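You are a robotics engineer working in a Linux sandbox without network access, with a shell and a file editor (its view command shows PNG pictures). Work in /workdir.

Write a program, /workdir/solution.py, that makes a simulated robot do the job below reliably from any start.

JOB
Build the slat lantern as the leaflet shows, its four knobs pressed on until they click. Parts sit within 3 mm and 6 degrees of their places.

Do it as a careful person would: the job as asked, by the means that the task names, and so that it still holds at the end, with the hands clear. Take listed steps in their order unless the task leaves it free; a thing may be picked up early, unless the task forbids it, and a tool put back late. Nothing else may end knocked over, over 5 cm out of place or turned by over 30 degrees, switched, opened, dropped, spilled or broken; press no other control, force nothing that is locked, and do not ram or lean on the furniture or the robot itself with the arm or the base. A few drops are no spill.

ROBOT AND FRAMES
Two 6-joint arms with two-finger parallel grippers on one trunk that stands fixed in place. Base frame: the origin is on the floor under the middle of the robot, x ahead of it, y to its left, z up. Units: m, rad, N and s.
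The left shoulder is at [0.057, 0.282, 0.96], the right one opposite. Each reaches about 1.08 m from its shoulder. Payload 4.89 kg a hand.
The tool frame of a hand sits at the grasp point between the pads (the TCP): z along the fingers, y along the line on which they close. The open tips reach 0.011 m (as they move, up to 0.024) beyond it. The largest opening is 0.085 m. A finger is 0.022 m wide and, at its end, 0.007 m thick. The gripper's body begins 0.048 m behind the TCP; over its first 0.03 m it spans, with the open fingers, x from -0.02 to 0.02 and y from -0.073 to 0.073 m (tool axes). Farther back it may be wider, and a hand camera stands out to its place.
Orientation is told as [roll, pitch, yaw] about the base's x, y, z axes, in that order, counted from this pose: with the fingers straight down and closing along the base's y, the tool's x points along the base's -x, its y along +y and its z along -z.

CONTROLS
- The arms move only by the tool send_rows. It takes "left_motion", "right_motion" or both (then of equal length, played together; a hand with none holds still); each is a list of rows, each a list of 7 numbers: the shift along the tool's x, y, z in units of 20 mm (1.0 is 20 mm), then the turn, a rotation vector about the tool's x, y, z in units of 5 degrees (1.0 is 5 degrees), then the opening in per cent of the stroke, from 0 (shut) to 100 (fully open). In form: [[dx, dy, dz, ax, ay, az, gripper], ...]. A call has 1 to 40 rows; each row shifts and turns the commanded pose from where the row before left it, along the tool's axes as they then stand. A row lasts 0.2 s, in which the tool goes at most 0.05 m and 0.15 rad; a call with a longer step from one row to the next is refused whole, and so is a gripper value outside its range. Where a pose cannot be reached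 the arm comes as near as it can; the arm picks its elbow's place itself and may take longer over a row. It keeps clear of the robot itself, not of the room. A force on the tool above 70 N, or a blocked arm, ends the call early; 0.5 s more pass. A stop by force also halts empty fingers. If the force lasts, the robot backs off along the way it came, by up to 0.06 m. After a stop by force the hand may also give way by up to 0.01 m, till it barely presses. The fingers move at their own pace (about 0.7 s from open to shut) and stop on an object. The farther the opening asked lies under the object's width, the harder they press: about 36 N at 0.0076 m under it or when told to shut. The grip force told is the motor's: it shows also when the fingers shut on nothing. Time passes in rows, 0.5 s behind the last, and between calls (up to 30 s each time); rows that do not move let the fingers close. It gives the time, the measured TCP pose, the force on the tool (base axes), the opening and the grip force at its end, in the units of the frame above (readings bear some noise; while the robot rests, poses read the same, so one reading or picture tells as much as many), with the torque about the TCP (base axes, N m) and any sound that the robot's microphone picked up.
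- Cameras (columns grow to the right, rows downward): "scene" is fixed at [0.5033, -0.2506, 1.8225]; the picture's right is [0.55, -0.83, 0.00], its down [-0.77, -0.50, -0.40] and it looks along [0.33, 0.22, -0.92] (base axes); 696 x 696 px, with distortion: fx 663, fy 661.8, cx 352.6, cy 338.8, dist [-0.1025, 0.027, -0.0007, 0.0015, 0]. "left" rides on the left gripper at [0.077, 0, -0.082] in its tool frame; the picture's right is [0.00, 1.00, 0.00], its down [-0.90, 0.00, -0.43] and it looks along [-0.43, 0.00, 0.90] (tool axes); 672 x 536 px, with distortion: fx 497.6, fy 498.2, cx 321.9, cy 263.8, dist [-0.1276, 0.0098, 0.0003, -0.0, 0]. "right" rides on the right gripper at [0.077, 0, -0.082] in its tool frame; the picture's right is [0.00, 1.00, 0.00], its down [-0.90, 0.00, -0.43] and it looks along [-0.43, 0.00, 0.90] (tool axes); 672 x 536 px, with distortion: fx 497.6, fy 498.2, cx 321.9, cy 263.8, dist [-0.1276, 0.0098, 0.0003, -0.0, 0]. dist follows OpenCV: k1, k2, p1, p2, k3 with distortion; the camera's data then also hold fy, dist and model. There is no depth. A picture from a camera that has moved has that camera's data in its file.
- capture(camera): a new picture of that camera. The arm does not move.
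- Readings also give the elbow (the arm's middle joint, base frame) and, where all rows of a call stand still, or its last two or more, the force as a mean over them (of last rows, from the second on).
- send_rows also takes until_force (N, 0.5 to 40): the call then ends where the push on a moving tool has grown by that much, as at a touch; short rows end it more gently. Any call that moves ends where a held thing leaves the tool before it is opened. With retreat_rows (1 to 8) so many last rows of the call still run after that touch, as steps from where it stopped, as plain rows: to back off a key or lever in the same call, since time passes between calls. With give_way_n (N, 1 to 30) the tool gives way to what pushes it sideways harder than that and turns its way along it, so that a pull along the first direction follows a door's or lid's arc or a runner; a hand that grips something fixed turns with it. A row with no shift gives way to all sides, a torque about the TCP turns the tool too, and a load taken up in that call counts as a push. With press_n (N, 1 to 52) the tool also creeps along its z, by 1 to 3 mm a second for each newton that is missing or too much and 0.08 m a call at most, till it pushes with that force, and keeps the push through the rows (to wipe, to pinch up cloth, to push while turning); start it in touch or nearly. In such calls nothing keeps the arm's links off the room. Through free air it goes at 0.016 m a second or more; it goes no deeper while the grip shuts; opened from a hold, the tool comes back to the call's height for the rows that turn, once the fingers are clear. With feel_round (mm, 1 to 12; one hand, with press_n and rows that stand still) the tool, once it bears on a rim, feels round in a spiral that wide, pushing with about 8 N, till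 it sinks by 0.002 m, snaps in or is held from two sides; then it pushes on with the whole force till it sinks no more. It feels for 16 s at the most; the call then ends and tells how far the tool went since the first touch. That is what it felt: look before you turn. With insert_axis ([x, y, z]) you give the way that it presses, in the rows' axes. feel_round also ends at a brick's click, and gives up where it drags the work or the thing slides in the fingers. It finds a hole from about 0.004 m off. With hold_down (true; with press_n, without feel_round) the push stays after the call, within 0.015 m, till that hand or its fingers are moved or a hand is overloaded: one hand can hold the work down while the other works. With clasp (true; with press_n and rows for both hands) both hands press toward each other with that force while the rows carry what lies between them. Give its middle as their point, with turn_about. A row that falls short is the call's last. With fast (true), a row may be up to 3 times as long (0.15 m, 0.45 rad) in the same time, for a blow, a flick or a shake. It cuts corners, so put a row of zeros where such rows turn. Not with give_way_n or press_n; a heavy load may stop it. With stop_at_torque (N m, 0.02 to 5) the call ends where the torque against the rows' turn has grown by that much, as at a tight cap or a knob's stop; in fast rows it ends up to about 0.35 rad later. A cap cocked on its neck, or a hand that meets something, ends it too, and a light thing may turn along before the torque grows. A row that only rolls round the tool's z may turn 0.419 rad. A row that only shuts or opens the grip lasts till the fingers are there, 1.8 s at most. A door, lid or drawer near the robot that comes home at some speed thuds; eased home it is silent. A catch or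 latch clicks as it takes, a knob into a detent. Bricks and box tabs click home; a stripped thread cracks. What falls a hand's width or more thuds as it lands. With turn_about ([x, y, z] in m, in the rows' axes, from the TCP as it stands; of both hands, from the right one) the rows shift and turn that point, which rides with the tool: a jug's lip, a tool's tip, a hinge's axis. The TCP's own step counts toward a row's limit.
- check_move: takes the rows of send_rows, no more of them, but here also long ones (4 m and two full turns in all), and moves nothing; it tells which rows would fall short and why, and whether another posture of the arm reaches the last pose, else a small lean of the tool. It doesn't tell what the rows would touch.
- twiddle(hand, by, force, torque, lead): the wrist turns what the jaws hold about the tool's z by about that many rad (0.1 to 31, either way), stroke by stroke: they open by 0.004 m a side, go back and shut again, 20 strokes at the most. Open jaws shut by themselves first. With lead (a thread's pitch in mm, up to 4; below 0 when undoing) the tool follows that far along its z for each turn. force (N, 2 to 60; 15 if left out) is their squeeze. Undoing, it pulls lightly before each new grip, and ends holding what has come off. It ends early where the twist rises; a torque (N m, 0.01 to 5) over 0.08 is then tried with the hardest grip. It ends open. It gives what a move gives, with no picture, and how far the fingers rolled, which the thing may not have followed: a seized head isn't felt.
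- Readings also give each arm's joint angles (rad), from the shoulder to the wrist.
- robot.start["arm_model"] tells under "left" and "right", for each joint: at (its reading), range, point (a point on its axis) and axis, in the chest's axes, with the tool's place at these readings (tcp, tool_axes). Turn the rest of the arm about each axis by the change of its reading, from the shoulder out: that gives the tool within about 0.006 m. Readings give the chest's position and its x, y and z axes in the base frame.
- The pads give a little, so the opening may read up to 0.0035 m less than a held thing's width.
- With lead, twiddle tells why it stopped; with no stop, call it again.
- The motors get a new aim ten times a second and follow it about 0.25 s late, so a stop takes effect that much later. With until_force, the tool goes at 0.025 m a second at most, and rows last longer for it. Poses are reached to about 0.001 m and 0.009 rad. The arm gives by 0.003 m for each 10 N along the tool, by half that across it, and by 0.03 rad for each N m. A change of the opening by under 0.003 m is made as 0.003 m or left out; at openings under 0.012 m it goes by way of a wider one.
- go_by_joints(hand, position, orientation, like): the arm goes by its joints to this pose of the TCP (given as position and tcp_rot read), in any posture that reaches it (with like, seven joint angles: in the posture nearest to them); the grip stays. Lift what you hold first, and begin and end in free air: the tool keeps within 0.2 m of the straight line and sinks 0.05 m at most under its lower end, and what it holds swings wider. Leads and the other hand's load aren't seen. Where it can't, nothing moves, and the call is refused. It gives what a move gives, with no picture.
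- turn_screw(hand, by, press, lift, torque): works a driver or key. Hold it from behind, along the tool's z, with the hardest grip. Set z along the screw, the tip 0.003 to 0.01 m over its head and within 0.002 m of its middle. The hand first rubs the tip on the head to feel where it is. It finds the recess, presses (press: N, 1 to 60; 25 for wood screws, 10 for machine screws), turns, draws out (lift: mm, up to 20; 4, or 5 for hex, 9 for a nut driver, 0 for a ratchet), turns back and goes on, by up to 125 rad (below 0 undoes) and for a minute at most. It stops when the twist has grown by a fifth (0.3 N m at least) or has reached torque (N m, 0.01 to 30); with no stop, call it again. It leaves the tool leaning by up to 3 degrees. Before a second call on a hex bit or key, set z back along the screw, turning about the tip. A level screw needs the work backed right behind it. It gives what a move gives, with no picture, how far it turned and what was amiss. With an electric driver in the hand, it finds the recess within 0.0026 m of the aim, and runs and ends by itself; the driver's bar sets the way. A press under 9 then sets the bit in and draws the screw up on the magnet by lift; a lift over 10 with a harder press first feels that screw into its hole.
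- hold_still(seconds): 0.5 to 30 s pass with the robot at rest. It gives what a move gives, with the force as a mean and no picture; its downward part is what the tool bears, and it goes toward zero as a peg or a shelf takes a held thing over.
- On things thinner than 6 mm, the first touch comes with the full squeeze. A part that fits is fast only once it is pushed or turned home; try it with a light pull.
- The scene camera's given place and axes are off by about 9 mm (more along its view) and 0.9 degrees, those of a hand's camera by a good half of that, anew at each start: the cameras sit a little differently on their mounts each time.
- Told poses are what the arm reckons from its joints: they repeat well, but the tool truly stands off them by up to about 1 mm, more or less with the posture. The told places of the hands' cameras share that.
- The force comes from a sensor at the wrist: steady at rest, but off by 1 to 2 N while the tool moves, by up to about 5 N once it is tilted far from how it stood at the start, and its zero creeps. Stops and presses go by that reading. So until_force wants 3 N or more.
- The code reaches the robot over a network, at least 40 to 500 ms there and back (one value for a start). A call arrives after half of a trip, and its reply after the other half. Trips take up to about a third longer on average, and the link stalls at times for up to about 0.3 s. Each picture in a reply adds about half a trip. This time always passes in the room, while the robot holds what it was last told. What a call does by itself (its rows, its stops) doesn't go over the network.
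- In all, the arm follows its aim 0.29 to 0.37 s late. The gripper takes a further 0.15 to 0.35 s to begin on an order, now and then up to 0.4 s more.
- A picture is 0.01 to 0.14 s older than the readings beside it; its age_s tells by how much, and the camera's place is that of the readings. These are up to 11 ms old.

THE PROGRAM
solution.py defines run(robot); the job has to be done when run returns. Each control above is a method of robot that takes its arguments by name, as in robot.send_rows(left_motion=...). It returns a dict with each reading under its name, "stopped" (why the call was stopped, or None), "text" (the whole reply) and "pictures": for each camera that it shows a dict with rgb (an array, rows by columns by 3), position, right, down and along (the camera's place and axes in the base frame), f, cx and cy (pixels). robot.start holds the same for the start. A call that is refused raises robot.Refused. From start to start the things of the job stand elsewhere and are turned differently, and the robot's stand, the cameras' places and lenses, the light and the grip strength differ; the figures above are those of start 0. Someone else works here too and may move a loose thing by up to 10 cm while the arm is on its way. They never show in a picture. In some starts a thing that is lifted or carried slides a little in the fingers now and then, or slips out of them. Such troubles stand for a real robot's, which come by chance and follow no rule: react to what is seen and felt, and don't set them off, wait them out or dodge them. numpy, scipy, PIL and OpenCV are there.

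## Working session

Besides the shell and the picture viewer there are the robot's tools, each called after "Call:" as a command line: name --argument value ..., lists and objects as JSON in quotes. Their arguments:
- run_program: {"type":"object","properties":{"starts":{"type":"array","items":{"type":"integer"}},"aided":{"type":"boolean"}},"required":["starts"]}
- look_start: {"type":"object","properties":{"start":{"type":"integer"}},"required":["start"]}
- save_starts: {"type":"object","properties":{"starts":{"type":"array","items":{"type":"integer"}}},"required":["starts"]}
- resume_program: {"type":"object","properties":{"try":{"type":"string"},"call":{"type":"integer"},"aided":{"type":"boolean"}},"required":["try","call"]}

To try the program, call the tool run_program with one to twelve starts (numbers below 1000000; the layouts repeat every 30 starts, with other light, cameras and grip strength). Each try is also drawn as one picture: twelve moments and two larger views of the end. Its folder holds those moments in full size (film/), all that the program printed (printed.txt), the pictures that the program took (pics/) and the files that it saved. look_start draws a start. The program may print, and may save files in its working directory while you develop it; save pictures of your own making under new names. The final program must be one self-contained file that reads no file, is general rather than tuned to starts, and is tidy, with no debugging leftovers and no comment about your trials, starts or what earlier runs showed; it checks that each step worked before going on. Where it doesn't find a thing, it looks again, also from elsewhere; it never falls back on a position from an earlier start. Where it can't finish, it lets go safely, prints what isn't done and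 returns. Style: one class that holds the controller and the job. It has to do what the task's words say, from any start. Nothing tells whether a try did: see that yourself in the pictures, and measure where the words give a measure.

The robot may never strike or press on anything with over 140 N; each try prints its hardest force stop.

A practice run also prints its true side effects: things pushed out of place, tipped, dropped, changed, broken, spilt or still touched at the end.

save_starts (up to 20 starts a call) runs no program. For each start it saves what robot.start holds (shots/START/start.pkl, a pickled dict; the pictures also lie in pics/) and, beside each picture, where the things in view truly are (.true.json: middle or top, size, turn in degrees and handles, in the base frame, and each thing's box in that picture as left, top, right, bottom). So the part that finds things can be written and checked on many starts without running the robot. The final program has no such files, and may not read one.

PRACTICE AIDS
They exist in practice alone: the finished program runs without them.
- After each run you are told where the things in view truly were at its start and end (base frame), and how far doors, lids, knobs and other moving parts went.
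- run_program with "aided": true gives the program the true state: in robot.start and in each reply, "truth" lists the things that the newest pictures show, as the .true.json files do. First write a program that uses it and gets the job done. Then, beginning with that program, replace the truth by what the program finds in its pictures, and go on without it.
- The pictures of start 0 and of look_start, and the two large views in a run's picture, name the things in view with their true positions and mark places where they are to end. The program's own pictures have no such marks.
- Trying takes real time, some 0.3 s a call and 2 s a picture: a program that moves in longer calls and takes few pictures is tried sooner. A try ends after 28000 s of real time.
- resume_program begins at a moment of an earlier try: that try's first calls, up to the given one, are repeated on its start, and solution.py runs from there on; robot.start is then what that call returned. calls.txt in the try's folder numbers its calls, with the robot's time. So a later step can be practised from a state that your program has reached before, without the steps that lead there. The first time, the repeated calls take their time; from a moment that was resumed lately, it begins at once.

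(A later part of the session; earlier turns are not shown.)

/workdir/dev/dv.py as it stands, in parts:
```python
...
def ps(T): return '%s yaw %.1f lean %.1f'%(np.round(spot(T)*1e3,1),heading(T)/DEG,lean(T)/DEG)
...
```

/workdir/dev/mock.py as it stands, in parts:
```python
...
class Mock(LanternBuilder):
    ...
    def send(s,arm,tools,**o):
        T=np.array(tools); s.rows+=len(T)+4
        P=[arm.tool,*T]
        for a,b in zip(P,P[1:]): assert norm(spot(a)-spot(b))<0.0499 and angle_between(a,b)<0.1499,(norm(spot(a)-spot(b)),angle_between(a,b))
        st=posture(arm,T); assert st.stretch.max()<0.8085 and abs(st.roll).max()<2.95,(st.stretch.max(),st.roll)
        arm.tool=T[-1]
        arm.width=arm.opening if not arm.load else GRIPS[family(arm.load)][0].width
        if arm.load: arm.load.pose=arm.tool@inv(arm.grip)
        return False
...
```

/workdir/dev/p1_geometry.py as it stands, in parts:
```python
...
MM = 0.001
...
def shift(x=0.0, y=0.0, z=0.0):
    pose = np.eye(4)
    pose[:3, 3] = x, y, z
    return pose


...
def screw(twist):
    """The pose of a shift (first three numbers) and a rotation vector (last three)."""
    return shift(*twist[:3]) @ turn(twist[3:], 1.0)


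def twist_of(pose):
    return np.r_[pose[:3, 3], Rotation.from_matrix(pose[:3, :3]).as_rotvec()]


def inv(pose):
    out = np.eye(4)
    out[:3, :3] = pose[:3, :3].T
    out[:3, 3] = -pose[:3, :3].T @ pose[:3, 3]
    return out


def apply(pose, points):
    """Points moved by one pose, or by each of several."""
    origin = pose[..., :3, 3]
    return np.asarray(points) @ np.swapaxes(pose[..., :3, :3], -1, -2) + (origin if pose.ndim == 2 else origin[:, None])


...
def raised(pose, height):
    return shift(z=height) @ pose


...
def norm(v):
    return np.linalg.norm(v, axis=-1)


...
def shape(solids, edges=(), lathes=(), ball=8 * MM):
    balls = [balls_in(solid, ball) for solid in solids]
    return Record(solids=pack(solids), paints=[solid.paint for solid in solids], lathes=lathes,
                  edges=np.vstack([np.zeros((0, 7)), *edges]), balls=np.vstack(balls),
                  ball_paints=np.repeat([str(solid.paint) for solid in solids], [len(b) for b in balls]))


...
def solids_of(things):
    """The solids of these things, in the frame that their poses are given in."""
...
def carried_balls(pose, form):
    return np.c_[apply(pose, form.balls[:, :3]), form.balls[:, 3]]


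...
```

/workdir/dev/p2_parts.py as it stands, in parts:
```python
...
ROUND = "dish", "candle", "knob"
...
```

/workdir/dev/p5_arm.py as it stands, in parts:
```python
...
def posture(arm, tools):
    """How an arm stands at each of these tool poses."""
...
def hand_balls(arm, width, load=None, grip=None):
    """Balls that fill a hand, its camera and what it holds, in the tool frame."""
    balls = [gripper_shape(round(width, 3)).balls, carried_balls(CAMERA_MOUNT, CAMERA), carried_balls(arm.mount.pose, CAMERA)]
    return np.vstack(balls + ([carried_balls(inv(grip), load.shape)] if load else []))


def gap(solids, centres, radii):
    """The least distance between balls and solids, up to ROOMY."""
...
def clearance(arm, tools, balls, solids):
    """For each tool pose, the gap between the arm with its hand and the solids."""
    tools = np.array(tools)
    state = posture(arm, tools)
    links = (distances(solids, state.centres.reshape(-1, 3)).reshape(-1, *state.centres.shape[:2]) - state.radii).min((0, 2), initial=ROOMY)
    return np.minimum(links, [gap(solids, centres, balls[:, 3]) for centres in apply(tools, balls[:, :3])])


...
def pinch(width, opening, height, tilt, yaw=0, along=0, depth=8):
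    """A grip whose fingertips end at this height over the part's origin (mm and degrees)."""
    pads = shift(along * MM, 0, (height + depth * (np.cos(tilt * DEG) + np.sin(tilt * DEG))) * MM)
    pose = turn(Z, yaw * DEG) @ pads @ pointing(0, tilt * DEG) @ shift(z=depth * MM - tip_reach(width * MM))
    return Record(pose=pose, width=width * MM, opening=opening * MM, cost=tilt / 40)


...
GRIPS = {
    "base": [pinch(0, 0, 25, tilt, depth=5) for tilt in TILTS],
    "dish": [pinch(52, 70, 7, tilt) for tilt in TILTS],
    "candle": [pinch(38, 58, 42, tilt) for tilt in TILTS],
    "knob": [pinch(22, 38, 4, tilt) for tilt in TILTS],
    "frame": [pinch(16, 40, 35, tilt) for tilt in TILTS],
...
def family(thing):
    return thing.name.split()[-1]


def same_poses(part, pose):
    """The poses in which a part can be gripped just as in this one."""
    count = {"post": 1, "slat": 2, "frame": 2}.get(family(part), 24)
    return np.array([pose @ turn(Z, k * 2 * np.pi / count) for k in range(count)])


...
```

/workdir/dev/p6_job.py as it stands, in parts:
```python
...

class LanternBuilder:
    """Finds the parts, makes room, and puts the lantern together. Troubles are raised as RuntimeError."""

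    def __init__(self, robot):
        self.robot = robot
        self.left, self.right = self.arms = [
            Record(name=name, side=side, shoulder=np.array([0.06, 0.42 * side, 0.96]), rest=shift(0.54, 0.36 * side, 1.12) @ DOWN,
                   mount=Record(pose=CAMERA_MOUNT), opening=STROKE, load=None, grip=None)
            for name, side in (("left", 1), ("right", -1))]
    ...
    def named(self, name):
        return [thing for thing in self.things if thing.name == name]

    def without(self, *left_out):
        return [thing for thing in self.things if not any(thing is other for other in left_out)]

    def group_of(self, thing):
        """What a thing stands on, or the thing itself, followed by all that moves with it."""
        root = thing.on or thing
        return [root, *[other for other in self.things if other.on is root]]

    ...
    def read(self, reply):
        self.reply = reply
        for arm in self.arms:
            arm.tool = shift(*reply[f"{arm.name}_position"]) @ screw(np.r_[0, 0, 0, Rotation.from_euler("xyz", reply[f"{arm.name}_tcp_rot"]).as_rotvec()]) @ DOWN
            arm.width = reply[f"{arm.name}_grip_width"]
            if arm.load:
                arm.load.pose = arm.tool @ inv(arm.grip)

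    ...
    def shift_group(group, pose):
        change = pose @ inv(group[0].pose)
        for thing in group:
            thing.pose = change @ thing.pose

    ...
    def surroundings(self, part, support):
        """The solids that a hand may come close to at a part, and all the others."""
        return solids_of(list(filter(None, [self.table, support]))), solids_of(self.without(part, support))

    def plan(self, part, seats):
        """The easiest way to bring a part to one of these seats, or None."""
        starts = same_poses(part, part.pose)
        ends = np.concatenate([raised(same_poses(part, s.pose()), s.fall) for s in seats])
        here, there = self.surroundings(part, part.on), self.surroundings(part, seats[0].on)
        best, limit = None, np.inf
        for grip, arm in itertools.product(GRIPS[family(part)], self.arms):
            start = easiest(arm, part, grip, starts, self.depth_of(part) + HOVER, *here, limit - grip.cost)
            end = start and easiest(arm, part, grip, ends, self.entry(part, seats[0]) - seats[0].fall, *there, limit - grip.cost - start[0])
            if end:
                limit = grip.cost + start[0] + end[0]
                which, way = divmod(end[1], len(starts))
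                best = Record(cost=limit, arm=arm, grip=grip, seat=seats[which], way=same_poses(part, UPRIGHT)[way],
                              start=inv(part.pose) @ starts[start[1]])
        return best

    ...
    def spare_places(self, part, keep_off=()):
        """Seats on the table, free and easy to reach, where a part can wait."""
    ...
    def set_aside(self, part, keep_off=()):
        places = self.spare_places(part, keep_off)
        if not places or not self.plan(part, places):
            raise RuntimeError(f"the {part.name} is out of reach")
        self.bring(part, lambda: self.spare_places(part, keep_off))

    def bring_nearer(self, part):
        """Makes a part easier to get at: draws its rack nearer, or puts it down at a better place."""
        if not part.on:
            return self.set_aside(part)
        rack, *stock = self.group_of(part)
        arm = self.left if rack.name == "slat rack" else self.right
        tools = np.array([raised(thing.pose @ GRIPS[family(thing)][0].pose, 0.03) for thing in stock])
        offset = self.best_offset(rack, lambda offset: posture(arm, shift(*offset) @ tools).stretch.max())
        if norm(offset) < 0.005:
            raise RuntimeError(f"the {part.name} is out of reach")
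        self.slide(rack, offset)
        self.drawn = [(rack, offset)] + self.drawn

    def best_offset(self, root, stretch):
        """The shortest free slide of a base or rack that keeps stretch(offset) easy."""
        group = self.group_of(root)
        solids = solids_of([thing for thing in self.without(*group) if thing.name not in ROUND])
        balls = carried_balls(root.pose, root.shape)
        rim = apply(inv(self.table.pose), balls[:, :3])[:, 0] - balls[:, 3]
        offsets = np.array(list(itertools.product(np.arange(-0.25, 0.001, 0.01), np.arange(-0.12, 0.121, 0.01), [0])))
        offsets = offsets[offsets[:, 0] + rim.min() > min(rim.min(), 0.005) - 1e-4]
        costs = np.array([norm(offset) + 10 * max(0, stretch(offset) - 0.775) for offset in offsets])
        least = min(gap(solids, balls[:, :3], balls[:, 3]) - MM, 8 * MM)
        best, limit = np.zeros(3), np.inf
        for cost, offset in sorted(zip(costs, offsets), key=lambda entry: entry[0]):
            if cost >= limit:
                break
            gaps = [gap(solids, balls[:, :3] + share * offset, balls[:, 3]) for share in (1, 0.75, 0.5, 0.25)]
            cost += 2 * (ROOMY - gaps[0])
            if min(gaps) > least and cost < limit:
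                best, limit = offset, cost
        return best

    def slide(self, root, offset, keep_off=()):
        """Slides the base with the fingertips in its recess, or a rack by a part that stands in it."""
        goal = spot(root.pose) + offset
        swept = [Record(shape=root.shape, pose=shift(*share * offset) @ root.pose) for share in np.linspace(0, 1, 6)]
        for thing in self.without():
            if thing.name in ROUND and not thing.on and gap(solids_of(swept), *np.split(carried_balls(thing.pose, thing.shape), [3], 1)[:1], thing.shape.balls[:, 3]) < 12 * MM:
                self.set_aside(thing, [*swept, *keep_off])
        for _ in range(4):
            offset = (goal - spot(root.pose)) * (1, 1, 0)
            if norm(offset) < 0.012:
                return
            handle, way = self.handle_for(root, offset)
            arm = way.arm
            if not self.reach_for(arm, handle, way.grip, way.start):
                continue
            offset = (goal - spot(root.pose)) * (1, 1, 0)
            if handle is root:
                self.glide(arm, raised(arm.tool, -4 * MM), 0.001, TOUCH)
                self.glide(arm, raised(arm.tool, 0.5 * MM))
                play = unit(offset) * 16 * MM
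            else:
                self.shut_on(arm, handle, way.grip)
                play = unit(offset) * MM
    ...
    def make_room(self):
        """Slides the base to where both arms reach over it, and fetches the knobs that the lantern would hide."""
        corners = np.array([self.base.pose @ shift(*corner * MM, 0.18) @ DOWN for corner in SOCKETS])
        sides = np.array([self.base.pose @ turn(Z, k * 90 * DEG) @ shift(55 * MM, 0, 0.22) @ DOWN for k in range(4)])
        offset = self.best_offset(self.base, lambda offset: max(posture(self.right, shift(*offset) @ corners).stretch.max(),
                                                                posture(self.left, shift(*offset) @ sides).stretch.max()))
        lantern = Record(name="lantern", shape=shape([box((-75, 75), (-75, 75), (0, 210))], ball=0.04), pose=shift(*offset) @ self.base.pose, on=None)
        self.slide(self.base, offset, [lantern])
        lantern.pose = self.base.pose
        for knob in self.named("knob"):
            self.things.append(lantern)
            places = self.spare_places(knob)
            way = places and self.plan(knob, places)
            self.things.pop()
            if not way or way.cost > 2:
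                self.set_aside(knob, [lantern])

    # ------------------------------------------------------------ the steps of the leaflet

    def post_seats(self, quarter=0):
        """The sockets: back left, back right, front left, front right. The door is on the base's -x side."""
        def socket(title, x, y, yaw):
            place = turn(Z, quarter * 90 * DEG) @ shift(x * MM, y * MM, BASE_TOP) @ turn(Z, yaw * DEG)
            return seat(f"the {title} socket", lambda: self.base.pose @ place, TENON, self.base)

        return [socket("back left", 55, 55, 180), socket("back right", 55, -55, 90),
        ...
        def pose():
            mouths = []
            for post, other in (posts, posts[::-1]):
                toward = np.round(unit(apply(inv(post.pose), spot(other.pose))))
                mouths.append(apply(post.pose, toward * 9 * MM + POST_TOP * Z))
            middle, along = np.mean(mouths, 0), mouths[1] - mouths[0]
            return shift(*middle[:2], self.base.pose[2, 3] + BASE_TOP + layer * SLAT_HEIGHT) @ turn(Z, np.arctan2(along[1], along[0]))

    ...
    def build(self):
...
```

```bash
cd /workdir/dev && export OMP_NUM_THREADS=1 OPENBLAS_NUM_THREADS=1; cat > t15.py <<'EOF'
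from mock import *
for st in(0,2):
    m=Mock(st)
    try:
        with contextlib.redirect_stdout(io.StringIO()): m.build()
    except Exception as e: print(e)
    rack,*S=m.group_of(m.named('slat rack')[0]); print(ps(m.base.pose),ps(rack.pose))
    s=max(S,key=lambda t:t.pose[0,3]); g=GRIPS['slat'][0]; T=same_poses(s,s.pose)@g.pose
    print(s.name,ps(s.pose),posture(m.left,T).stretch*1e3,posture(m.left,raised(T,.022)).stretch*1e3,posture(m.left,T).roll)
    fl,so=m.surroundings(s,rack)
    print(clearance(m.left,T,hand_balls(m.left,g.opening),fl)*1e3,clearance(m.left,T,hand_balls(m.left,g.opening),so)*1e3)
    for t in m.without(s): 
        c=clearance(m.left,T,hand_balls(m.left,g.opening),solids_of([t]))*1e3
        if c.min()<10: print(t.name,c)
    print([ (posture(m.left,(same_poses(s,s.pose)@g.pose)).stretch*1e3) for g in GRIPS['slat']])
EOF
python t15.py
```

```text
the yellow slat is out of reach
[706.7 -52.2 739.9] yaw -54.4 lean 0.0 [797.7 114.7 739.6] yaw 3.2 lean 0.0
teal slat [859.6 118.1 745.6] yaw 93.2 lean 0.0 [751.06 744.54] [753.54 747.05] [-1.84  1.32]
[12.03 12.03] [-39.81 -37.48]
yellow slat [6.15 6.15]
corner post [-35.36 -32.98]
door post [-37.76 -35.4 ]
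corner post [-37.45 -35.09]
door post [-39.81 -37.48]
[array([751.06, 744.54]), array([771.07, 727.1 ]), array([792.16, 711.74])]
the red slat is out of reach
[723.3 -77.7 740. ] yaw 43.7 lean 0.0 [873.8  92.5 740.1] yaw 1.1 lean 0.0
yellow slat [997.7  94.7 746.1] yaw 91.1 lean 0.0 [889.39 883.84] [891.51 885.97] [-1.8   1.36]
[12.03 12.03] [6.15 6.15]
red slat [6.15 6.15]
[array([889.39, 883.84]), array([906.44, 869.09]), array([924.46, 856.15])]
```

View /workdir/tmp/a.png

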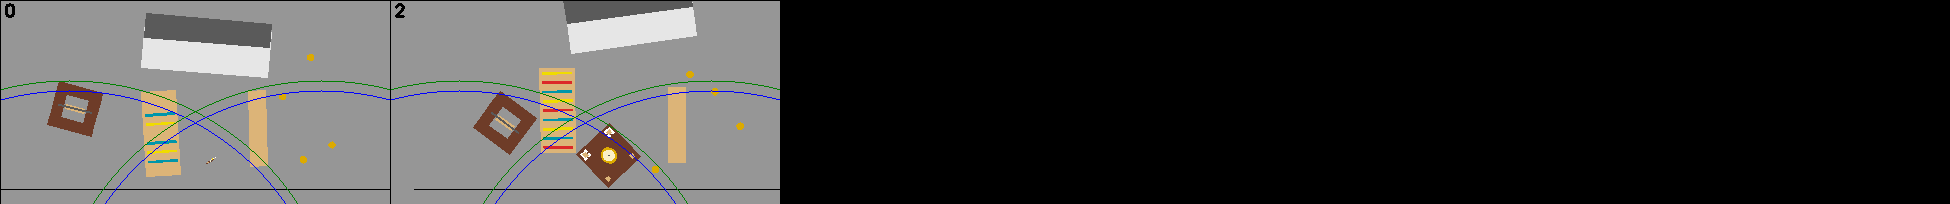

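```bash
cd /workdir/dev && export OMP_NUM_THREADS=1 OPENBLAS_NUM_THREADS=1; cat > ed.py <<'EOF'
def sub(f,a,b):
    s=open(f).read(); assert s.count(a)==1,(f,a,s.count(a)); open(f,'w').write(s.replace(a,b))
def between(f,a,b,new):
    s=open(f).read(); assert s.count(a)==1,(f,a,s.count(a)); i=s.index(a); j=s.index(b,i+1); open(f,'w').write(s[:i]+new+s[j:])
J='/workdir/dev/p6_job.py'
EOF
python - <<'EOF'
from ed import *
sub(J,"change = pose @ inv(group[0].pose)","change = screw(twist_of(pose @ inv(group[0].pose)))")
between(J,"        rack, *stock = self.group_of(part)\n        arm = self.left if","        if norm(offset) < 0.005",'''        rack = part.on
        offset = self.rack_offset(rack)
''')
sub(J,'''    def best_offset(self, root, stretch):''','''    def rack_offset(self, rack):
        """The slide that brings all in a rack within reach of the arm on its side."""
        arm = self.left if rack.name == "slat rack" else self.right
        tools = np.array([raised(thing.pose @ GRIPS[family(thing)][0].pose, 0.03) for thing in self.group_of(rack)[1:]])
        return self.best_offset(rack, lambda offset: posture(arm, shift(*offset) @ tools).stretch.max() - 0.01)

    def best_offset(self, root, stretch, keep_off=()):''')
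sub(J,"if thing.name not in ROUND])\n        balls","if thing.name not in ROUND] + list(keep_off))\n        balls")
sub(J,'''        swept = [Record(shape=root.shape, pose=shift(*share * offset) @ root.pose) for share in np.linspace(0, 1, 6)]
        for thing in self.without():
            if thing.name in ROUND and not thing.on and gap(solids_of(swept), *np.split(carried_balls(thing.pose, thing.shape), [3], 1)[:1], thing.shape.balls[:, 3]) < 12 * MM:
''','''        if norm(offset) < 0.012:
            return
        swept = trail(root, offset)
        for thing in self.without():
            if thing.name in ROUND and not thing.on and gap(solids_of(swept), apply(thing.pose, thing.shape.balls[:, :3]), thing.shape.balls[:, 3]) < 12 * MM:
''')
sub(J,'''class LanternBuilder:''','''def trail(thing, offset):
    """Copies of a thing along a slide."""
    return [Record(shape=thing.shape, pose=shift(*share * offset) @ thing.pose) for share in np.linspace(0, 1, 6)]


class LanternBuilder:''')
sub(J,'''        offset = self.best_offset(self.base, lambda offset: max(posture(self.right, shift(*offset) @ corners).stretch.max(),
                                                                posture(self.left, shift(*offset) @ sides).stretch.max()))
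''','''        rack, = self.named("slat rack")
        lane = trail(rack, self.rack_offset(rack))
        offset = self.best_offset(self.base, lambda offset: max(posture(self.right, shift(*offset) @ corners).stretch.max(),
                                                                posture(self.left, shift(*offset) @ sides).stretch.max()), lane)
''')
sub(J,"self.slide(self.base, offset, [lantern])","self.slide(self.base, offset, [lantern, *lane])")
sub(J,"self.set_aside(knob, [lantern])","self.set_aside(knob, [lantern, *lane])")
sub('mock.py',"arm.tool=T[-1]","arm.tool=screw(twist_of(T[-1]))")
EOF
time python mock.py
```

```text
0: 786s cpu 6s [base -69 9] dpR10 ysL10 tsL10 kkR30 
1: 830s cpu 8s [base -39 -10] dpR10 rsL10(2.7) [slat -49 29] [slat 49 -29] kkR10 kkR10 kkR30 
2: 904s cpu 8s [base -169 39] ddR10 dpR10 [slat -79 9] [slat -39 0] ysL10 [slat 119 -9] tsR10 kkR10 kkR20 
3: 840s cpu 7s [base -199 -20] kkR0* ddR20 dpR10 ysL10 kkR10 
4: 908s cpu 9s [base -109 -10] ddR0* ccL30 cpR10 dpR20 [slat -69 19] [slat 69 -19] kkR20 kkR10 
5: 904s cpu 9s [base -149 19] kkL0* [slat -39 9] ysL10 [slat 39 -9] kkL10 
6: 815s cpu 11s [base -179 19] ccR0* ddR10 dpR10 ysL10 
7: 59s cpu 1s [base -189 29] kkR0* FAIL RuntimeError('the knob is out of reach')['make_room', 'set_aside']
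8: 797s cpu 10s [base -109 -60] ddL40 cpR10 dpR20 kkR10 kkR30 
9: 867s cpu 10s [base -49 29] ccL40 cpR10 [post -79 -30] dpR10 [slat -39 19] [slat 39 -19] kkR10 kkR10 
10: 832s cpu 10s [base -59 29] ccR20 [slat -29 19] [slat 29 -19] kkR10 kkR20 kkR20 
11: 56s cpu 0s [base -69 -50] kkR0* FAIL RuntimeError('the knob is out of reach')['make_room', 'set_aside']
12: 814s cpu 12s [base -39 9] ddR10 dpR10 
13: 864s cpu 14s [base -109 9] dpR10 rsL10(2.5) [slat -29 69] ysR10 [slat 29 -69] kkR20 kkR20 
14: 861s cpu 10s [base -109 -10] dpR10 [slat -89 29] [slat 89 -29] ffL20 kkR10 
15: 26s cpu 0s [base -59 49] FAIL RuntimeError('the knob is out of reach')['make_room', 'set_aside']
16: 62s cpu 1s [base -119 -50] kkR10* FAIL RuntimeError('the knob is out of reach')['make_room', 'set_aside']
17: 901s cpu 11s [base -139 -40] ddR0* kkL40* cpR20 dpR20 [slat -19 9] ysL10 tsL10 [slat 19 -9] kkR10 kkR10 
18: 933s cpu 11s [base -109 -70] kkR0* kkL40* ddR40 cpR10 dpR20 [slat -19 19] [slat 19 -19] kkR10 
19: 870s cpu 10s [base -99 -40] kkR0* cpR10 dpR20 rsL10(2.6) [slat -59 0] [slat 59 0] kkR10 kkR10 
20: 873s cpu 10s [base -219 19] ddL0* kkR0* cpR10 dpR20 kkR10 
21: 868s cpu 11s [base -99 -10] ddR0* ccR20 [slat -49 9] [slat 49 -9] kkR20 kkR10 
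22: 877s cpu 11s [base -69 -10] kkR0* ccR20 dpR10 [slat -69 9] [slat 69 -9] kkR20 kkR10 
23: 808s cpu 9s [base -69 29] dpR10 ysL10 
24: 850s cpu 10s [base -39 9] ddR20 cpR10 dpR10 [slat -89 29] ysL10 [slat 89 -29] kkR20 
25: 908s cpu 11s [base -199 29] ddR0* ccR20 dpR10 [slat -69 29] ysL10 [slat 69 -29] kkR20 
26: 851s cpu 10s [base -129 -90] ddR0* ccR0* dpR10 kkL30 kkR20 
27: 823s cpu 9s [base -139 -20] ddR0* ccR30 dpR10 ysL10 kkL40 kkR10 
28: 873s cpu 10s [base -69 49] ccR30 dpR10 [slat -89 39] ysL10 [slat 89 -39] 
29: 842s cpu 9s [base -109 9] kkL0* ddR10 cpR10 dpR10 ysL10 
real	2m18.534s
user	4m14.927s
sys	0m3.731s
```

```bash
cd /workdir/dev && export OMP_NUM_THREADS=1 OPENBLAS_NUM_THREADS=1; python - <<'EOF'
from ed import *
between(J,"        for knob in self.named(\"knob\"):\n            self.things.append(lantern)","    # ------------------------------------------------------------ the steps",'''        for knob in self.named("knob"):
            present, self.things = self.things, [lantern, *[thing for thing in self.things if not thing.on]]
            later = self.plan(knob, self.spare_places(knob))
            self.things = present
            if not (later and later.cost < 2.5) and self.plan(knob, self.spare_places(knob)):
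                self.set_aside(knob, [lantern, *lane])

''')
sub(J,'''        """The easiest way to bring a part to one of these seats, or None."""
''','''        """The easiest way to bring a part to one of these seats, or None."""
        if not seats:
            return None
''')
sub(J,'''        places = self.spare_places(part, keep_off)
        if not places or not self.plan(part, places):''','''        if not self.plan(part, self.spare_places(part, keep_off)):''')
EOF
time python mock.py 7 11 15 16 17 18
```

```text
7: 916s cpu 10s [base -189 29] kkR0* dpR10 rsL10(2.4) [slat -39 29] ysL10 [slat 39 -29] kkR20 
11: 882s cpu 9s [base -69 -50] kkR0* cpR10 [post -69 -20] dpR10 [slat -69 9] [slat 69 -9] kkR10 kkR30 kkR10 
15: 768s cpu 10s [base -59 49] cpR10 dpR20 ysL10 ysL10 FAIL RuntimeError('the knob is out of reach')['install', 'bring', 'carry', 'bring_nearer', 'set_aside']
16: 778s cpu 10s [base -119 -50] kkR10* ddR40 dpR10 kkR40 FAIL RuntimeError('the knob is out of reach')['install', 'bring', 'carry', 'bring_nearer', 'set_aside']
17: 876s cpu 9s [base -139 -40] ddR0* cpR20 dpR20 [slat -19 9] ysL10 tsL10 [slat 19 -9] kkR10 kkR10 kkR30 
18: 905s cpu 10s [base -109 -70] kkR0* ddR40 cpR10 dpR20 [slat -19 19] [slat 19 -19] kkR30 
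real	0m31.941s
user	0m57.881s
sys	0m1.066s
```

```bash
cd /workdir/dev && export OMP_NUM_THREADS=1 OPENBLAS_NUM_THREADS=1; cat > t15.py <<'EOF'
from mock import *
for st in map(int,sys.argv[1:]):
    m=Mock(st)
    try:
        with contextlib.redirect_stdout(io.StringIO()): m.build()
    except Exception as e: print(e)
    print('base',ps(m.base.pose),'leaflet',ps(m.named('leaflet')[0].pose))
    for s in m.named('knob'):
      if s.on: continue
      print(s.name,ps(s.pose),bool(m.plan(s,m.spare_places(s))),len(m.spare_places(s)))
      if m.plan(s,m.spare_places(s)): continue
      for g in [pinch(22,38,4,t) for t in (0,20,30,40,45,50,55)]:
        T=same_poses(s,s.pose)@g.pose; a=m.right; S=posture(a,T).stretch; i=S.argmin()
        print(g.cost*40,S[i]*1e3,[(t.name,round(c*1e3,1)) for t in m.without(s)+[m.table] for c in [min(clearance(a,T[i:i+1],hand_balls(a,w),solids_of([t]))[0] for w in(g.opening,g.width))] if c<.01])
EOF
python t15.py 15 16
```

```text
the knob is out of reach
base [718.1 -94.9 739.2] yaw 22.3 lean 0.0 leaflet [973.1 -11.1 739.7] yaw 2.3 lean 0.0
knob [ 903.7 -612.1  751. ] yaw 139.3 lean 90.0 False 5
0.0 697.0912227034348 [('table', np.float64(-71.0))]
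20.0 621.2566282851456 [('table', np.float64(-67.8))]
30.0 598.7298225885539 [('table', np.float64(-27.3))]
40.0 587.6407509658113 [('table', np.float64(-9.3))]
45.0 586.4310341276197 [('table', np.float64(-9.0))]
50.0 587.220654337914 [('table', np.float64(-12.9))]
55.0 590.0749907055841 [('table', np.float64(-12.6))]
the knob is out of reach
base [703.9  25.9 740.9] yaw 11.2 lean 0.0 leaflet [1046.2  140.4  740.1] yaw 5.4 lean 0.0
knob [ 979.  -114.9  751. ] yaw -39.7 lean 90.0 False 5
0.0 1132.0664273705427 [('table', np.float64(-49.0))]
20.0 1036.3509764771318 [('table', np.float64(-36.8))]
30.0 977.4881883104745 [('table', np.float64(-29.1))]
40.0 912.9234673884317 [('table', np.float64(-24.1))]
45.0 880.7797483577508 [('table', np.float64(-22.3))]
50.0 848.6202640257548 [('table', np.float64(-36.8))]
55.0 818.3980420821671 [('table', np.float64(-36.9))]
```

```bash
cd /workdir/dev && wc -l p*.py && cat p1_geometry.py p2_parts.py
```

```text
  244 p1_geometry.py
  172 p2_parts.py
  198 p3_vision.py
  209 p4_search.py
  184 p5_arm.py
  619 p6_job.py
 1626 total
"""Builds the slat lantern with two arms, guided by the hand cameras and by touch."""
import functools
import itertools
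from types import SimpleNamespace as Record

import cv2
import numpy as np
from scipy.spatial.transform import Rotation

MM = 0.001
DEG = np.pi / 180
X, Y, Z = np.eye(3)


# ---------------------------------------------------------------- poses (4 x 4 matrices)

def shift(x=0.0, y=0.0, z=0.0):
    pose = np.eye(4)
    pose[:3, 3] = x, y, z
    return pose


def turn(axis, angle):
    pose = np.eye(4)
    pose[:3, :3] = cv2.Rodrigues(np.asarray(axis, float) * angle)[0]
    return pose


def screw(twist):
    """The pose of a shift (first three numbers) and a rotation vector (last three)."""
    return shift(*twist[:3]) @ turn(twist[3:], 1.0)


def twist_of(pose):
    return np.r_[pose[:3, 3], Rotation.from_matrix(pose[:3, :3]).as_rotvec()]


def inv(pose):
    out = np.eye(4)
    out[:3, :3] = pose[:3, :3].T
    out[:3, 3] = -pose[:3, :3].T @ pose[:3, 3]
    return out


def apply(pose, points):
    """Points moved by one pose, or by each of several."""
    origin = pose[..., :3, 3]
    return np.asarray(points) @ np.swapaxes(pose[..., :3, :3], -1, -2) + (origin if pose.ndim == 2 else origin[:, None])


def spot(pose):
    return pose[:3, 3].copy()


def moved_to(pose, point):
    out = pose.copy()
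    out[:3, 3] = point
    return out


def raised(pose, height):
    return shift(z=height) @ pose


def heading(pose):
    return np.arctan2(pose[1, 0], pose[0, 0])


def lean(pose):
    return np.arccos(np.clip(abs(pose[2, 2]), 0, 1))


def angle_between(a, b):
    return np.arccos(np.clip((np.sum(a[:3, :3] * b[:3, :3]) - 1) / 2, -1, 1))


def norm(v):
    return np.linalg.norm(v, axis=-1)


def unit(v):
    return v / np.maximum(norm(v), 1e-12)[..., None]


# ---------------------------------------------------------------- shapes
# A shape has solids (boxes and cylinders) and balls that fill them, for hiding and clearance;
# edges (points with tangents); and lathes (round surfaces, whose outline depends on the eye).

def box(x, y, z, paint=None, pose=np.eye(4)):
    lo, hi = np.sort(np.array([x, y, z], float)).T * MM
    return Record(pose=pose @ shift(*(lo + hi) / 2), half=(hi - lo) / 2, round=False, paint=paint)


def rod(radius, z, paint=None, pose=np.eye(4)):
    half = np.array([radius, radius, (z[1] - z[0]) / 2]) * MM
    return Record(pose=pose @ shift(z=(z[0] + z[1]) / 2 * MM), half=half, round=True, paint=paint)


def line(a, b, step=4.0, weight=1.0, trim=0.8):
    """Edge samples [point, tangent, weight] between two points given in mm."""
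    a, b = np.array(a, float), np.array(b, float)
    length = norm(b - a)
    count = max(2, int(round(length / step)))
    along = trim + (np.arange(count) + 0.5) / count * (length - 2 * trim)
    tangent = (b - a) / length
    return np.c_[(a + along[:, None] * tangent) * MM, np.tile(tangent, (count, 1)), np.full(count, weight)]


def loop(corners, z, **options):
    return np.vstack([line((*a, z), (*b, z), **options) for a, b in zip(corners, np.roll(corners, -1, 0))])


def rectangle(half_x, half_y, x=0.0, y=0.0):
    return np.array([(-1, -1), (1, -1), (1, 1), (-1, 1)]) * (half_x, half_y) + (x, y)


def prism(corners, z, foot=0.3, **options):
    """The edges of an upright prism; those of its foot lie in shadow and count less."""
    uprights = [line((*c, z[0]), (*c, z[1]), **options) for c in corners]
    return np.vstack([loop(corners, z[1], **options), loop(corners, z[0], **{**options, "weight": foot}), *uprights])


def circle(radius, z, x=0.0, y=0.0, count=40, weight=1.0, pose=np.eye(4)):
    a = (np.arange(count) + 0.5) * 2 * np.pi / count
    points = np.c_[x + radius * np.cos(a), y + radius * np.sin(a), np.full(count, z)] * MM
    return np.c_[apply(pose, points), np.c_[-np.sin(a), np.cos(a), 0 * a] @ pose[:3, :3].T, np.full(count, weight)]


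def lathe(profile, step=2.0, pose=np.eye(4)):
    """A round surface from its profile, a list of (radius, height) in mm."""
    profile = np.array(profile, float)
    samples = np.vstack([line((a[0], 0, a[1]), (b[0], 0, b[1]), step, trim=0) for a, b in zip(profile, profile[1:])])
    normals = unit(np.diff(profile, axis=0))[:, ::-1] * (1, -1)
    return Record(pose=pose, r=samples[:, 0], z=samples[:, 2], dr=samples[:, 3], dz=samples[:, 5],
                  bends=[(circle(*bend), below, above) for bend, below, above in zip(profile[1:-1], normals, normals[1:])])


def balls_in(solid, largest):
    """Balls [centre, radius] that fill a solid's outer layer."""
    radius = min(solid.half.min(), largest)
    core = solid.half - radius
    axes = [np.linspace(-c, c, int(np.ceil(2 * c / max(1.7 * radius, 0.75 * largest) - 1e-6)) + 1) for c in core]
    centres = np.array(list(itertools.product(*axes)))
    centres = centres[(np.abs(centres) > core - 1e-6).any(1)]
    if solid.round:
        centres[:, :2] = unit(centres[:, :2]) * np.abs(centres[:, :2]).max(1, keepdims=True)
    return np.c_[apply(solid.pose, centres), np.full(len(centres), radius)]


def shape(solids, edges=(), lathes=(), ball=8 * MM):
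    balls = [balls_in(solid, ball) for solid in solids]
    return Record(solids=pack(solids), paints=[solid.paint for solid in solids], lathes=lathes,
                  edges=np.vstack([np.zeros((0, 7)), *edges]), balls=np.vstack(balls),
                  ball_paints=np.repeat([str(solid.paint) for solid in solids], [len(b) for b in balls]))


def pack(solids):
    return Record(pose=np.array([s.pose for s in solids]).reshape(-1, 4, 4),
                  half=np.array([s.half for s in solids]).reshape(-1, 3),
                  round=np.array([s.round for s in solids], bool))


def solids_of(things):
    """The solids of these things, in the frame that their poses are given in."""
    if not things:
        return pack([])
    return Record(pose=np.concatenate([t.pose @ t.shape.solids.pose for t in things]),
                  half=np.concatenate([t.shape.solids.half for t in things]),
                  round=np.concatenate([t.shape.solids.round for t in things]))


def carried_balls(pose, form):
    return np.c_[apply(pose, form.balls[:, :3]), form.balls[:, 3]]


def moved_edges(pose, edges):
    return np.c_[apply(pose, edges[:, :3]), edges[:, 3:6] @ pose[:3, :3].T, edges[:, 6]]


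def merged(things):
    """One shape for several things, in the frame of the first."""
    parts = [Record(shape=t.shape, pose=inv(things[0].pose) @ t.pose) for t in things]
    return Record(solids=solids_of(parts), paints=[paint for p in parts for paint in p.shape.paints],
                  lathes=[Record(**{**vars(surface), "pose": p.pose @ surface.pose}) for p in parts for surface in p.shape.lathes],
                  edges=np.vstack([moved_edges(p.pose, p.shape.edges) for p in parts]),
                  balls=np.vstack([carried_balls(p.pose, p.shape) for p in parts]),
                  ball_paints=np.concatenate([p.shape.ball_paints for p in parts]))


def local_points(solids, points):
    """Points in the frame of each solid: an array of solids by points by 3."""
    return (points[None] - solids.pose[:, None, :3, 3]) @ solids.pose[:, :3, :3]


def distances(solids, points):
    """Signed distances, solids by points."""
    p = np.abs(local_points(solids, points))
    q = p - solids.half[:, None]
    q[solids.round, :, 0] = norm(p[solids.round, :, :2]) - solids.half[solids.round, None, 0]
    q[solids.round, :, 1] = -1
    return norm(np.maximum(q, 0)) + np.minimum(q.max(-1), 0)


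def hidden(solids, eye, points, grow):
    """Which points the solids, grown by so much, hide from the eye."""
    if not len(solids.half) or not len(points):
        return np.zeros(len(points), bool)
    start = local_points(solids, eye[None])
    ray = local_points(solids, points) - start
    ray[np.abs(ray) < 1e-9] = 1e-9
    half = solids.half[:, None] + grow
    a, b = (-half - start) / ray, (half - start) / ray
    enter, leave = np.minimum(a, b).max(-1), np.maximum(a, b).min(-1)
    r = solids.round
    if r.any():
        s, d = start[r, :, :2], ray[r, :, :2]
        dd, sd = (d * d).sum(-1), (s * d).sum(-1)
        square = sd * sd - dd * ((s * s).sum(-1) - half[r, :, 0] ** 2)
        root = np.sqrt(np.maximum(square, 0))
        enter[r] = np.maximum(enter[r], np.where(square > 0, (-sd - root) / dd, np.inf))
        leave[r] = np.minimum(leave[r], (-sd + root) / dd)
    return ((enter < leave) & (leave > 0) & (enter < 1 - (max(grow, 0) * 3) / norm(points - eye))).any(0)


def outline(form, eye):
    """The edge samples of a shape that can be seen from an eye given in its frame."""
    rows = [form.edges]
    for surface in form.lathes:
        e = apply(inv(surface.pose), eye)
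        cosine = (surface.r + (e[2] - surface.z) * surface.dr / surface.dz) / max(norm(e[:2]), 1e-9)
        ok = np.abs(cosine) < 1
        r, z, dr, dz = surface.r[ok], surface.z[ok], surface.dr[ok], surface.dz[ok]
        found = []
        for side in (-1, 1):
            a = np.arctan2(e[1], e[0]) + side * np.arccos(cosine[ok])
            points = np.c_[r * np.cos(a), r * np.sin(a), z]
            tangents = unit(np.cross(np.c_[dz * np.cos(a), dz * np.sin(a), -dr], points - e))
            found.append(np.c_[points, tangents, np.ones(len(r))])
        for ring, below, above in surface.bends:
            sight = np.c_[((e - ring[:, :3])[:, :2] * unit(ring[:, :2])).sum(1), e[2] - ring[:, 2]]
            found.append(ring[(sight @ below) * (sight @ above) < 0])
        rows.append(moved_edges(surface.pose, np.vstack(found)))
    rows = np.vstack(rows)
    return rows[~hidden(form.solids, eye, rows[:, :3], -0.15 * MM)]


# ---------------------------------------------------------------- the parts
# Shapes are given in mm. Each has its origin in the middle of its foot, a post at its shoulder.

TABLE_TOP = 0.74
BASE_TOP = 28 * MM
RECESS_DEPTH = 4 * MM
DISH_FLOOR = 4 * MM
POST_TOP = 120 * MM
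TENON = 17 * MM
PIN = 26 * MM
GROOVE_FLOOR = 6 * MM
SLAT_HEIGHT = 39 * MM
FRAME_TOP = 12 * MM
SOCKETS = rectangle(55, 55)
POST_PLACES = [shift(x * MM, 0, 26 * MM) for x in (-93, -31, 31, 93)]
SLAT_PLACES = [shift(31 * k * MM, 0, 6 * MM) @ turn(Z, 90 * DEG) for k in range(-4, 5)]
LAYERS = "red", "yellow", "teal"


def base_shape():
    return shape([box((-75, 75), (-75, 75), (0, 28), "walnut")],
                 [prism(rectangle(74.9, 74.9), (0, 28), step=6), circle(26.85, 28, weight=0.5),
                  *[loop(rectangle(6.5, 6.5, *centre), 28, step=1.5, weight=2) for centre in SOCKETS]])


def post_shape(paint, grooves):
    """A post with a groove in its +x face and, if it has two, one in its +y face."""
    p, g, b, top = 11.85, 3.8, 5.9, 120
    corners = [(-p, -p), (p, -p), *([(p, -g), (b, -g), (b, g), (p, g)] if grooves else []), (p, p)]
    plan = [((-p, b), (-p, b)), ((b, p), (-p, -g)), ((b, p), (g, p))]
    if grooves == 2:
        corners += [(g, p), (g, b), (-g, b), (-g, p)]
        plan += [((-p, -g), (b, p)), ((g, b), (b, p))]
    else:
        plan += [((-p, b), (b, p))]
    corners = np.array(corners + [(-p, p)])
    solids = [box(x, y, (0, top), paint) for x, y in plan]
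    solids += [box((-6, 6), (-6, 6), (-17, 0), "beech"), rod(3.5, (top, 146), "beech")]
    edges = [loop(corners, top, step=1.2, trim=0.6), loop(corners, 0, step=1.2, trim=0.6, weight=0.7),
             *[line((*c, 0), (*c, top), weight=1 if np.abs(c).min() == p else 0.4) for c in corners],
             prism(rectangle(6, 6), (0, -17), foot=0.1, step=2, weight=0.5), circle(3.5, top, count=16, weight=0.5)]
    return shape(solids, edges, [lathe([(3.5, top), (3.5, 142.4), (1.3, 146)], 1.3)])


def slat_shape(paint):
    l, t, h = 48.2, 2.85, 39
    edges = [line((-l, y, z), (l, y, z), 3) for y in (-t, t) for z in (0, h)]
    edges += [line((x, -t, z), (x, t, z), 0.6) for x in (-l, l) for z in (0, h)]
    edges += [line((*c, 0), (*c, h), 2.5) for c in rectangle(l, t)]
    return shape([box((-l, l), (-t, t), (0, h), paint)], edges)


def frame_shape():
    """The top frame; its handle runs along x."""
    handle = shift(z=50 * MM) @ turn(Y, 90 * DEG)
    solids = [box(x, y, (0, 12), "walnut") for s in (-1, 1) for x, y in (((-75, 75), (40 * s, 75 * s)), ((40 * s, 75 * s), (-40, 40)))]
    solids += [rod(8, (-31.5, 31.5), "beech", handle), rod(2, (-55, 55), None, handle),
               *[rod(2, (12, 50), None, shift(x * MM)) for x in (-55, 55)]]
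    edges = [prism(rectangle(74.9, 74.9), (0, 12), step=5), prism(rectangle(40, 40), (0, 12), step=5),
             *[circle(4.2, 12, *centre, count=24) for centre in SOCKETS],
             *[circle(8, z, count=16, weight=0.5, pose=handle) for z in (-31.3, 31.3)]]
    return shape(solids, edges, [lathe([(8, -31), (8, 31)], 3, handle)])


def knob_shape():
    profile = [(9, 0), (10.93, 1.9), (10.93, 15.5), (8.5, 21), (5.3, 23.2), (0.5, 24)]
    return shape([rod(9, (0, 20), "brass"), rod(10.93, (1.9, 15.5), "brass"), rod(5.3, (20, 23.3), "brass")],
                 [circle(9, 0)], [lathe(profile, 1.2)], 5 * MM)


def dish_shape():
    return shape([rod(25.9, (0, 19.5), "brass")], [circle(25.9, 19.5, count=50), circle(19.9, 19.5), circle(25.6, 0.3, weight=0.5)],
                 [lathe([(25.9, 1), (25.9, 19)])])


def candle_shape():
    return shape([rod(18.8, (0, 68.5), "wax"), rod(1, (68.5, 77))], [circle(18.7, 68.5, weight=0.7), circle(18.7, 0.8, weight=0.5)],
                 [lathe([(18.8, 1), (18.8, 68)], 3)])


def post_rack_shape():
    return shape([box((-125, 125), (-28, 28), (0, 26), "beech")], [prism(rectangle(124.8, 27.9), (0, 25.8))])


def slat_rack_shape():
    return shape([box((-140, 140), (-57, 57), (0, 16), "beech")], [prism(rectangle(139.8, 56.9), (0, 15.7))], ball=12 * MM)


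def leaflet_shape():
    """A board that leans back along +x from its lower edge, on a prop."""
    board = shift(z=5.5 * MM) @ turn(Y, 30 * DEG)
    corners = apply(board, np.array([(0, -210, 0), (0, 210, 0), (0, 210, 297), (0, -210, 297)]) * MM) / MM
    return shape([box((0, 4), (-210, 210), (0, 297), "paper", board), box((100, 180), (-210, 210), (0, 160))],
                 [line(a, b, 8) for a, b in zip(corners, np.roll(corners, -1, 0))], ball=0.04)


def table_shape():
    """The table top, from the middle of its near edge, and the wall beyond its right end."""
    return shape([box((0, 700), (-698, 698), (-60, 0)), box((-900, 900), (-790, -1000), (-700, 1500))],
                 [line((0, -690, 0), (0, 690, 0), 20), *[line((10, y, 0), (500, y, 0), 8) for y in (-698, 698)]], ball=1)


def tip_reach(width):
    """How far the fingertips stand out beyond the TCP at this opening."""
    return np.sqrt((57.15 * MM) ** 2 - (width / 2 - 5.67 * MM) ** 2) - 32.66 * MM


@functools.lru_cache(256)
def gripper_shape(width):
    """The gripper in its tool frame, with the edges of the finger pads."""
    tip = tip_reach(width) / MM
    solids = [box((-19, 19), (-24, 24), (-48, -66)), box((-19, 19), (-43, 43), (-66, -97)),
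              box((-54, -35), (-18, 18), (-84, -130))]
    edges = []
    for side in (-1, 1):
        face, skin, outer, spine, knuckle = side * (width / 2 / MM + np.array([0.05, 1.65, 6.65, 13, 32]))
        solids += [box((-11, 11), (face, outer), (tip - 37.7, tip - 2)), box((-8, 8), (face, outer), (tip - 6.6, tip)),
                   box((-7.5, 7.5), (outer, spine), (tip - 40, tip - 6.5)), box((-13, 13), (face + side, spine + side * 2), (tip - 39, -55)),
                   box((-13, 13), (spine, knuckle), (tip - 42, tip - 56))]
        top, foot = np.array([knuckle - side * 5, tip - 51]), np.array([side * 62, -78])
        slant = turn(X, np.arctan2(*(top - foot) * (-1, 1)))
        solids.append(box((-14, 14), (-7, 7), (-7, norm(top - foot) + 3), pose=shift(0, *foot * MM) @ slant))
        edges += [line((11, skin, tip - 32.7), (11, skin, tip - 4.8), 1), line((11, outer, tip - 29.7), (11, outer, tip - 4.8), 1),
                  line((9.4, face, tip - 1.22), (9.4, outer, tip - 1.22), 0.5), line((-11, face, tip - 37.66), (-11, face, tip - 4.8), 1),
                  line((-6.2, face, tip), (6.2, face, tip), 1), line((-11, face, tip - 37.66), (-11, skin + side * 1.5, tip - 37.66), 0.5, trim=0.5)]
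    return shape(solids, edges, ball=9 * MM)


CAMERA_MOUNT = shift(0.077, 0, -0.082) @ turn(Y, -25.5 * DEG) @ turn(Z, 90 * DEG)
CAMERA = shape([box((-13, 13), (-13, 13), (-26, 0)), box((-6, 6), (0, 50), (-27, -15))])
LYING = turn(Y, 90 * DEG)
UPRIGHT = np.eye(4)


def kind(form, *rests):
    """A kind of thing. Each rest is a way in which it lies on a surface, with the range of headings to try (degrees)."""
    return Record(shape=form, rests=rests)


def post_kind(paint, grooves):
    return kind(post_shape(paint, grooves), (shift(-60 * MM, 0, 12 * MM) @ LYING, 0, 360))


def slat_kind(paint):
    return kind(slat_shape(paint), (shift(0, 19.5 * MM, 3 * MM) @ turn(X, 90 * DEG), 0, 180), (UPRIGHT, 0, 180))


KINDS = {
    "table": kind(table_shape()),
    "leaflet": kind(leaflet_shape(), (UPRIGHT, -28, 30)),
    "base": kind(base_shape(), (UPRIGHT, -45, 45)),
    "frame": kind(frame_shape(), (UPRIGHT, 0, 180)),
    "post rack": kind(post_rack_shape(), (UPRIGHT, -90, 90)),
    "slat rack": kind(slat_rack_shape(), (UPRIGHT, -90, 90)),
    "dish": kind(dish_shape(), (UPRIGHT, 0, 0)),
    "candle": kind(candle_shape(), (UPRIGHT, 0, 0), (shift(-34 * MM, 0, 19 * MM) @ LYING, 0, 360)),
    "knob": kind(knob_shape(), (UPRIGHT, 0, 0), (shift(-11 * MM, 0, 11 * MM) @ LYING, 0, 360)),
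    "corner post": post_kind("white", 2),
    "door post": post_kind("walnut", 1),
    "any post": post_kind("any post", 0),
    "any slat": slat_kind("any slat"),
    **{f"{paint} slat": slat_kind(paint) for paint in LAYERS},
}
ROUND = "dish", "candle", "knob"
STOCK = {"post rack": ("any post", POST_PLACES), "slat rack": ("any slat", SLAT_PLACES)}


def new_thing(name, pose, on=None):
    """A thing on the table, or on another thing that it moves with."""
    return Record(name=name, shape=KINDS[name].shape, pose=pose, on=on)
```

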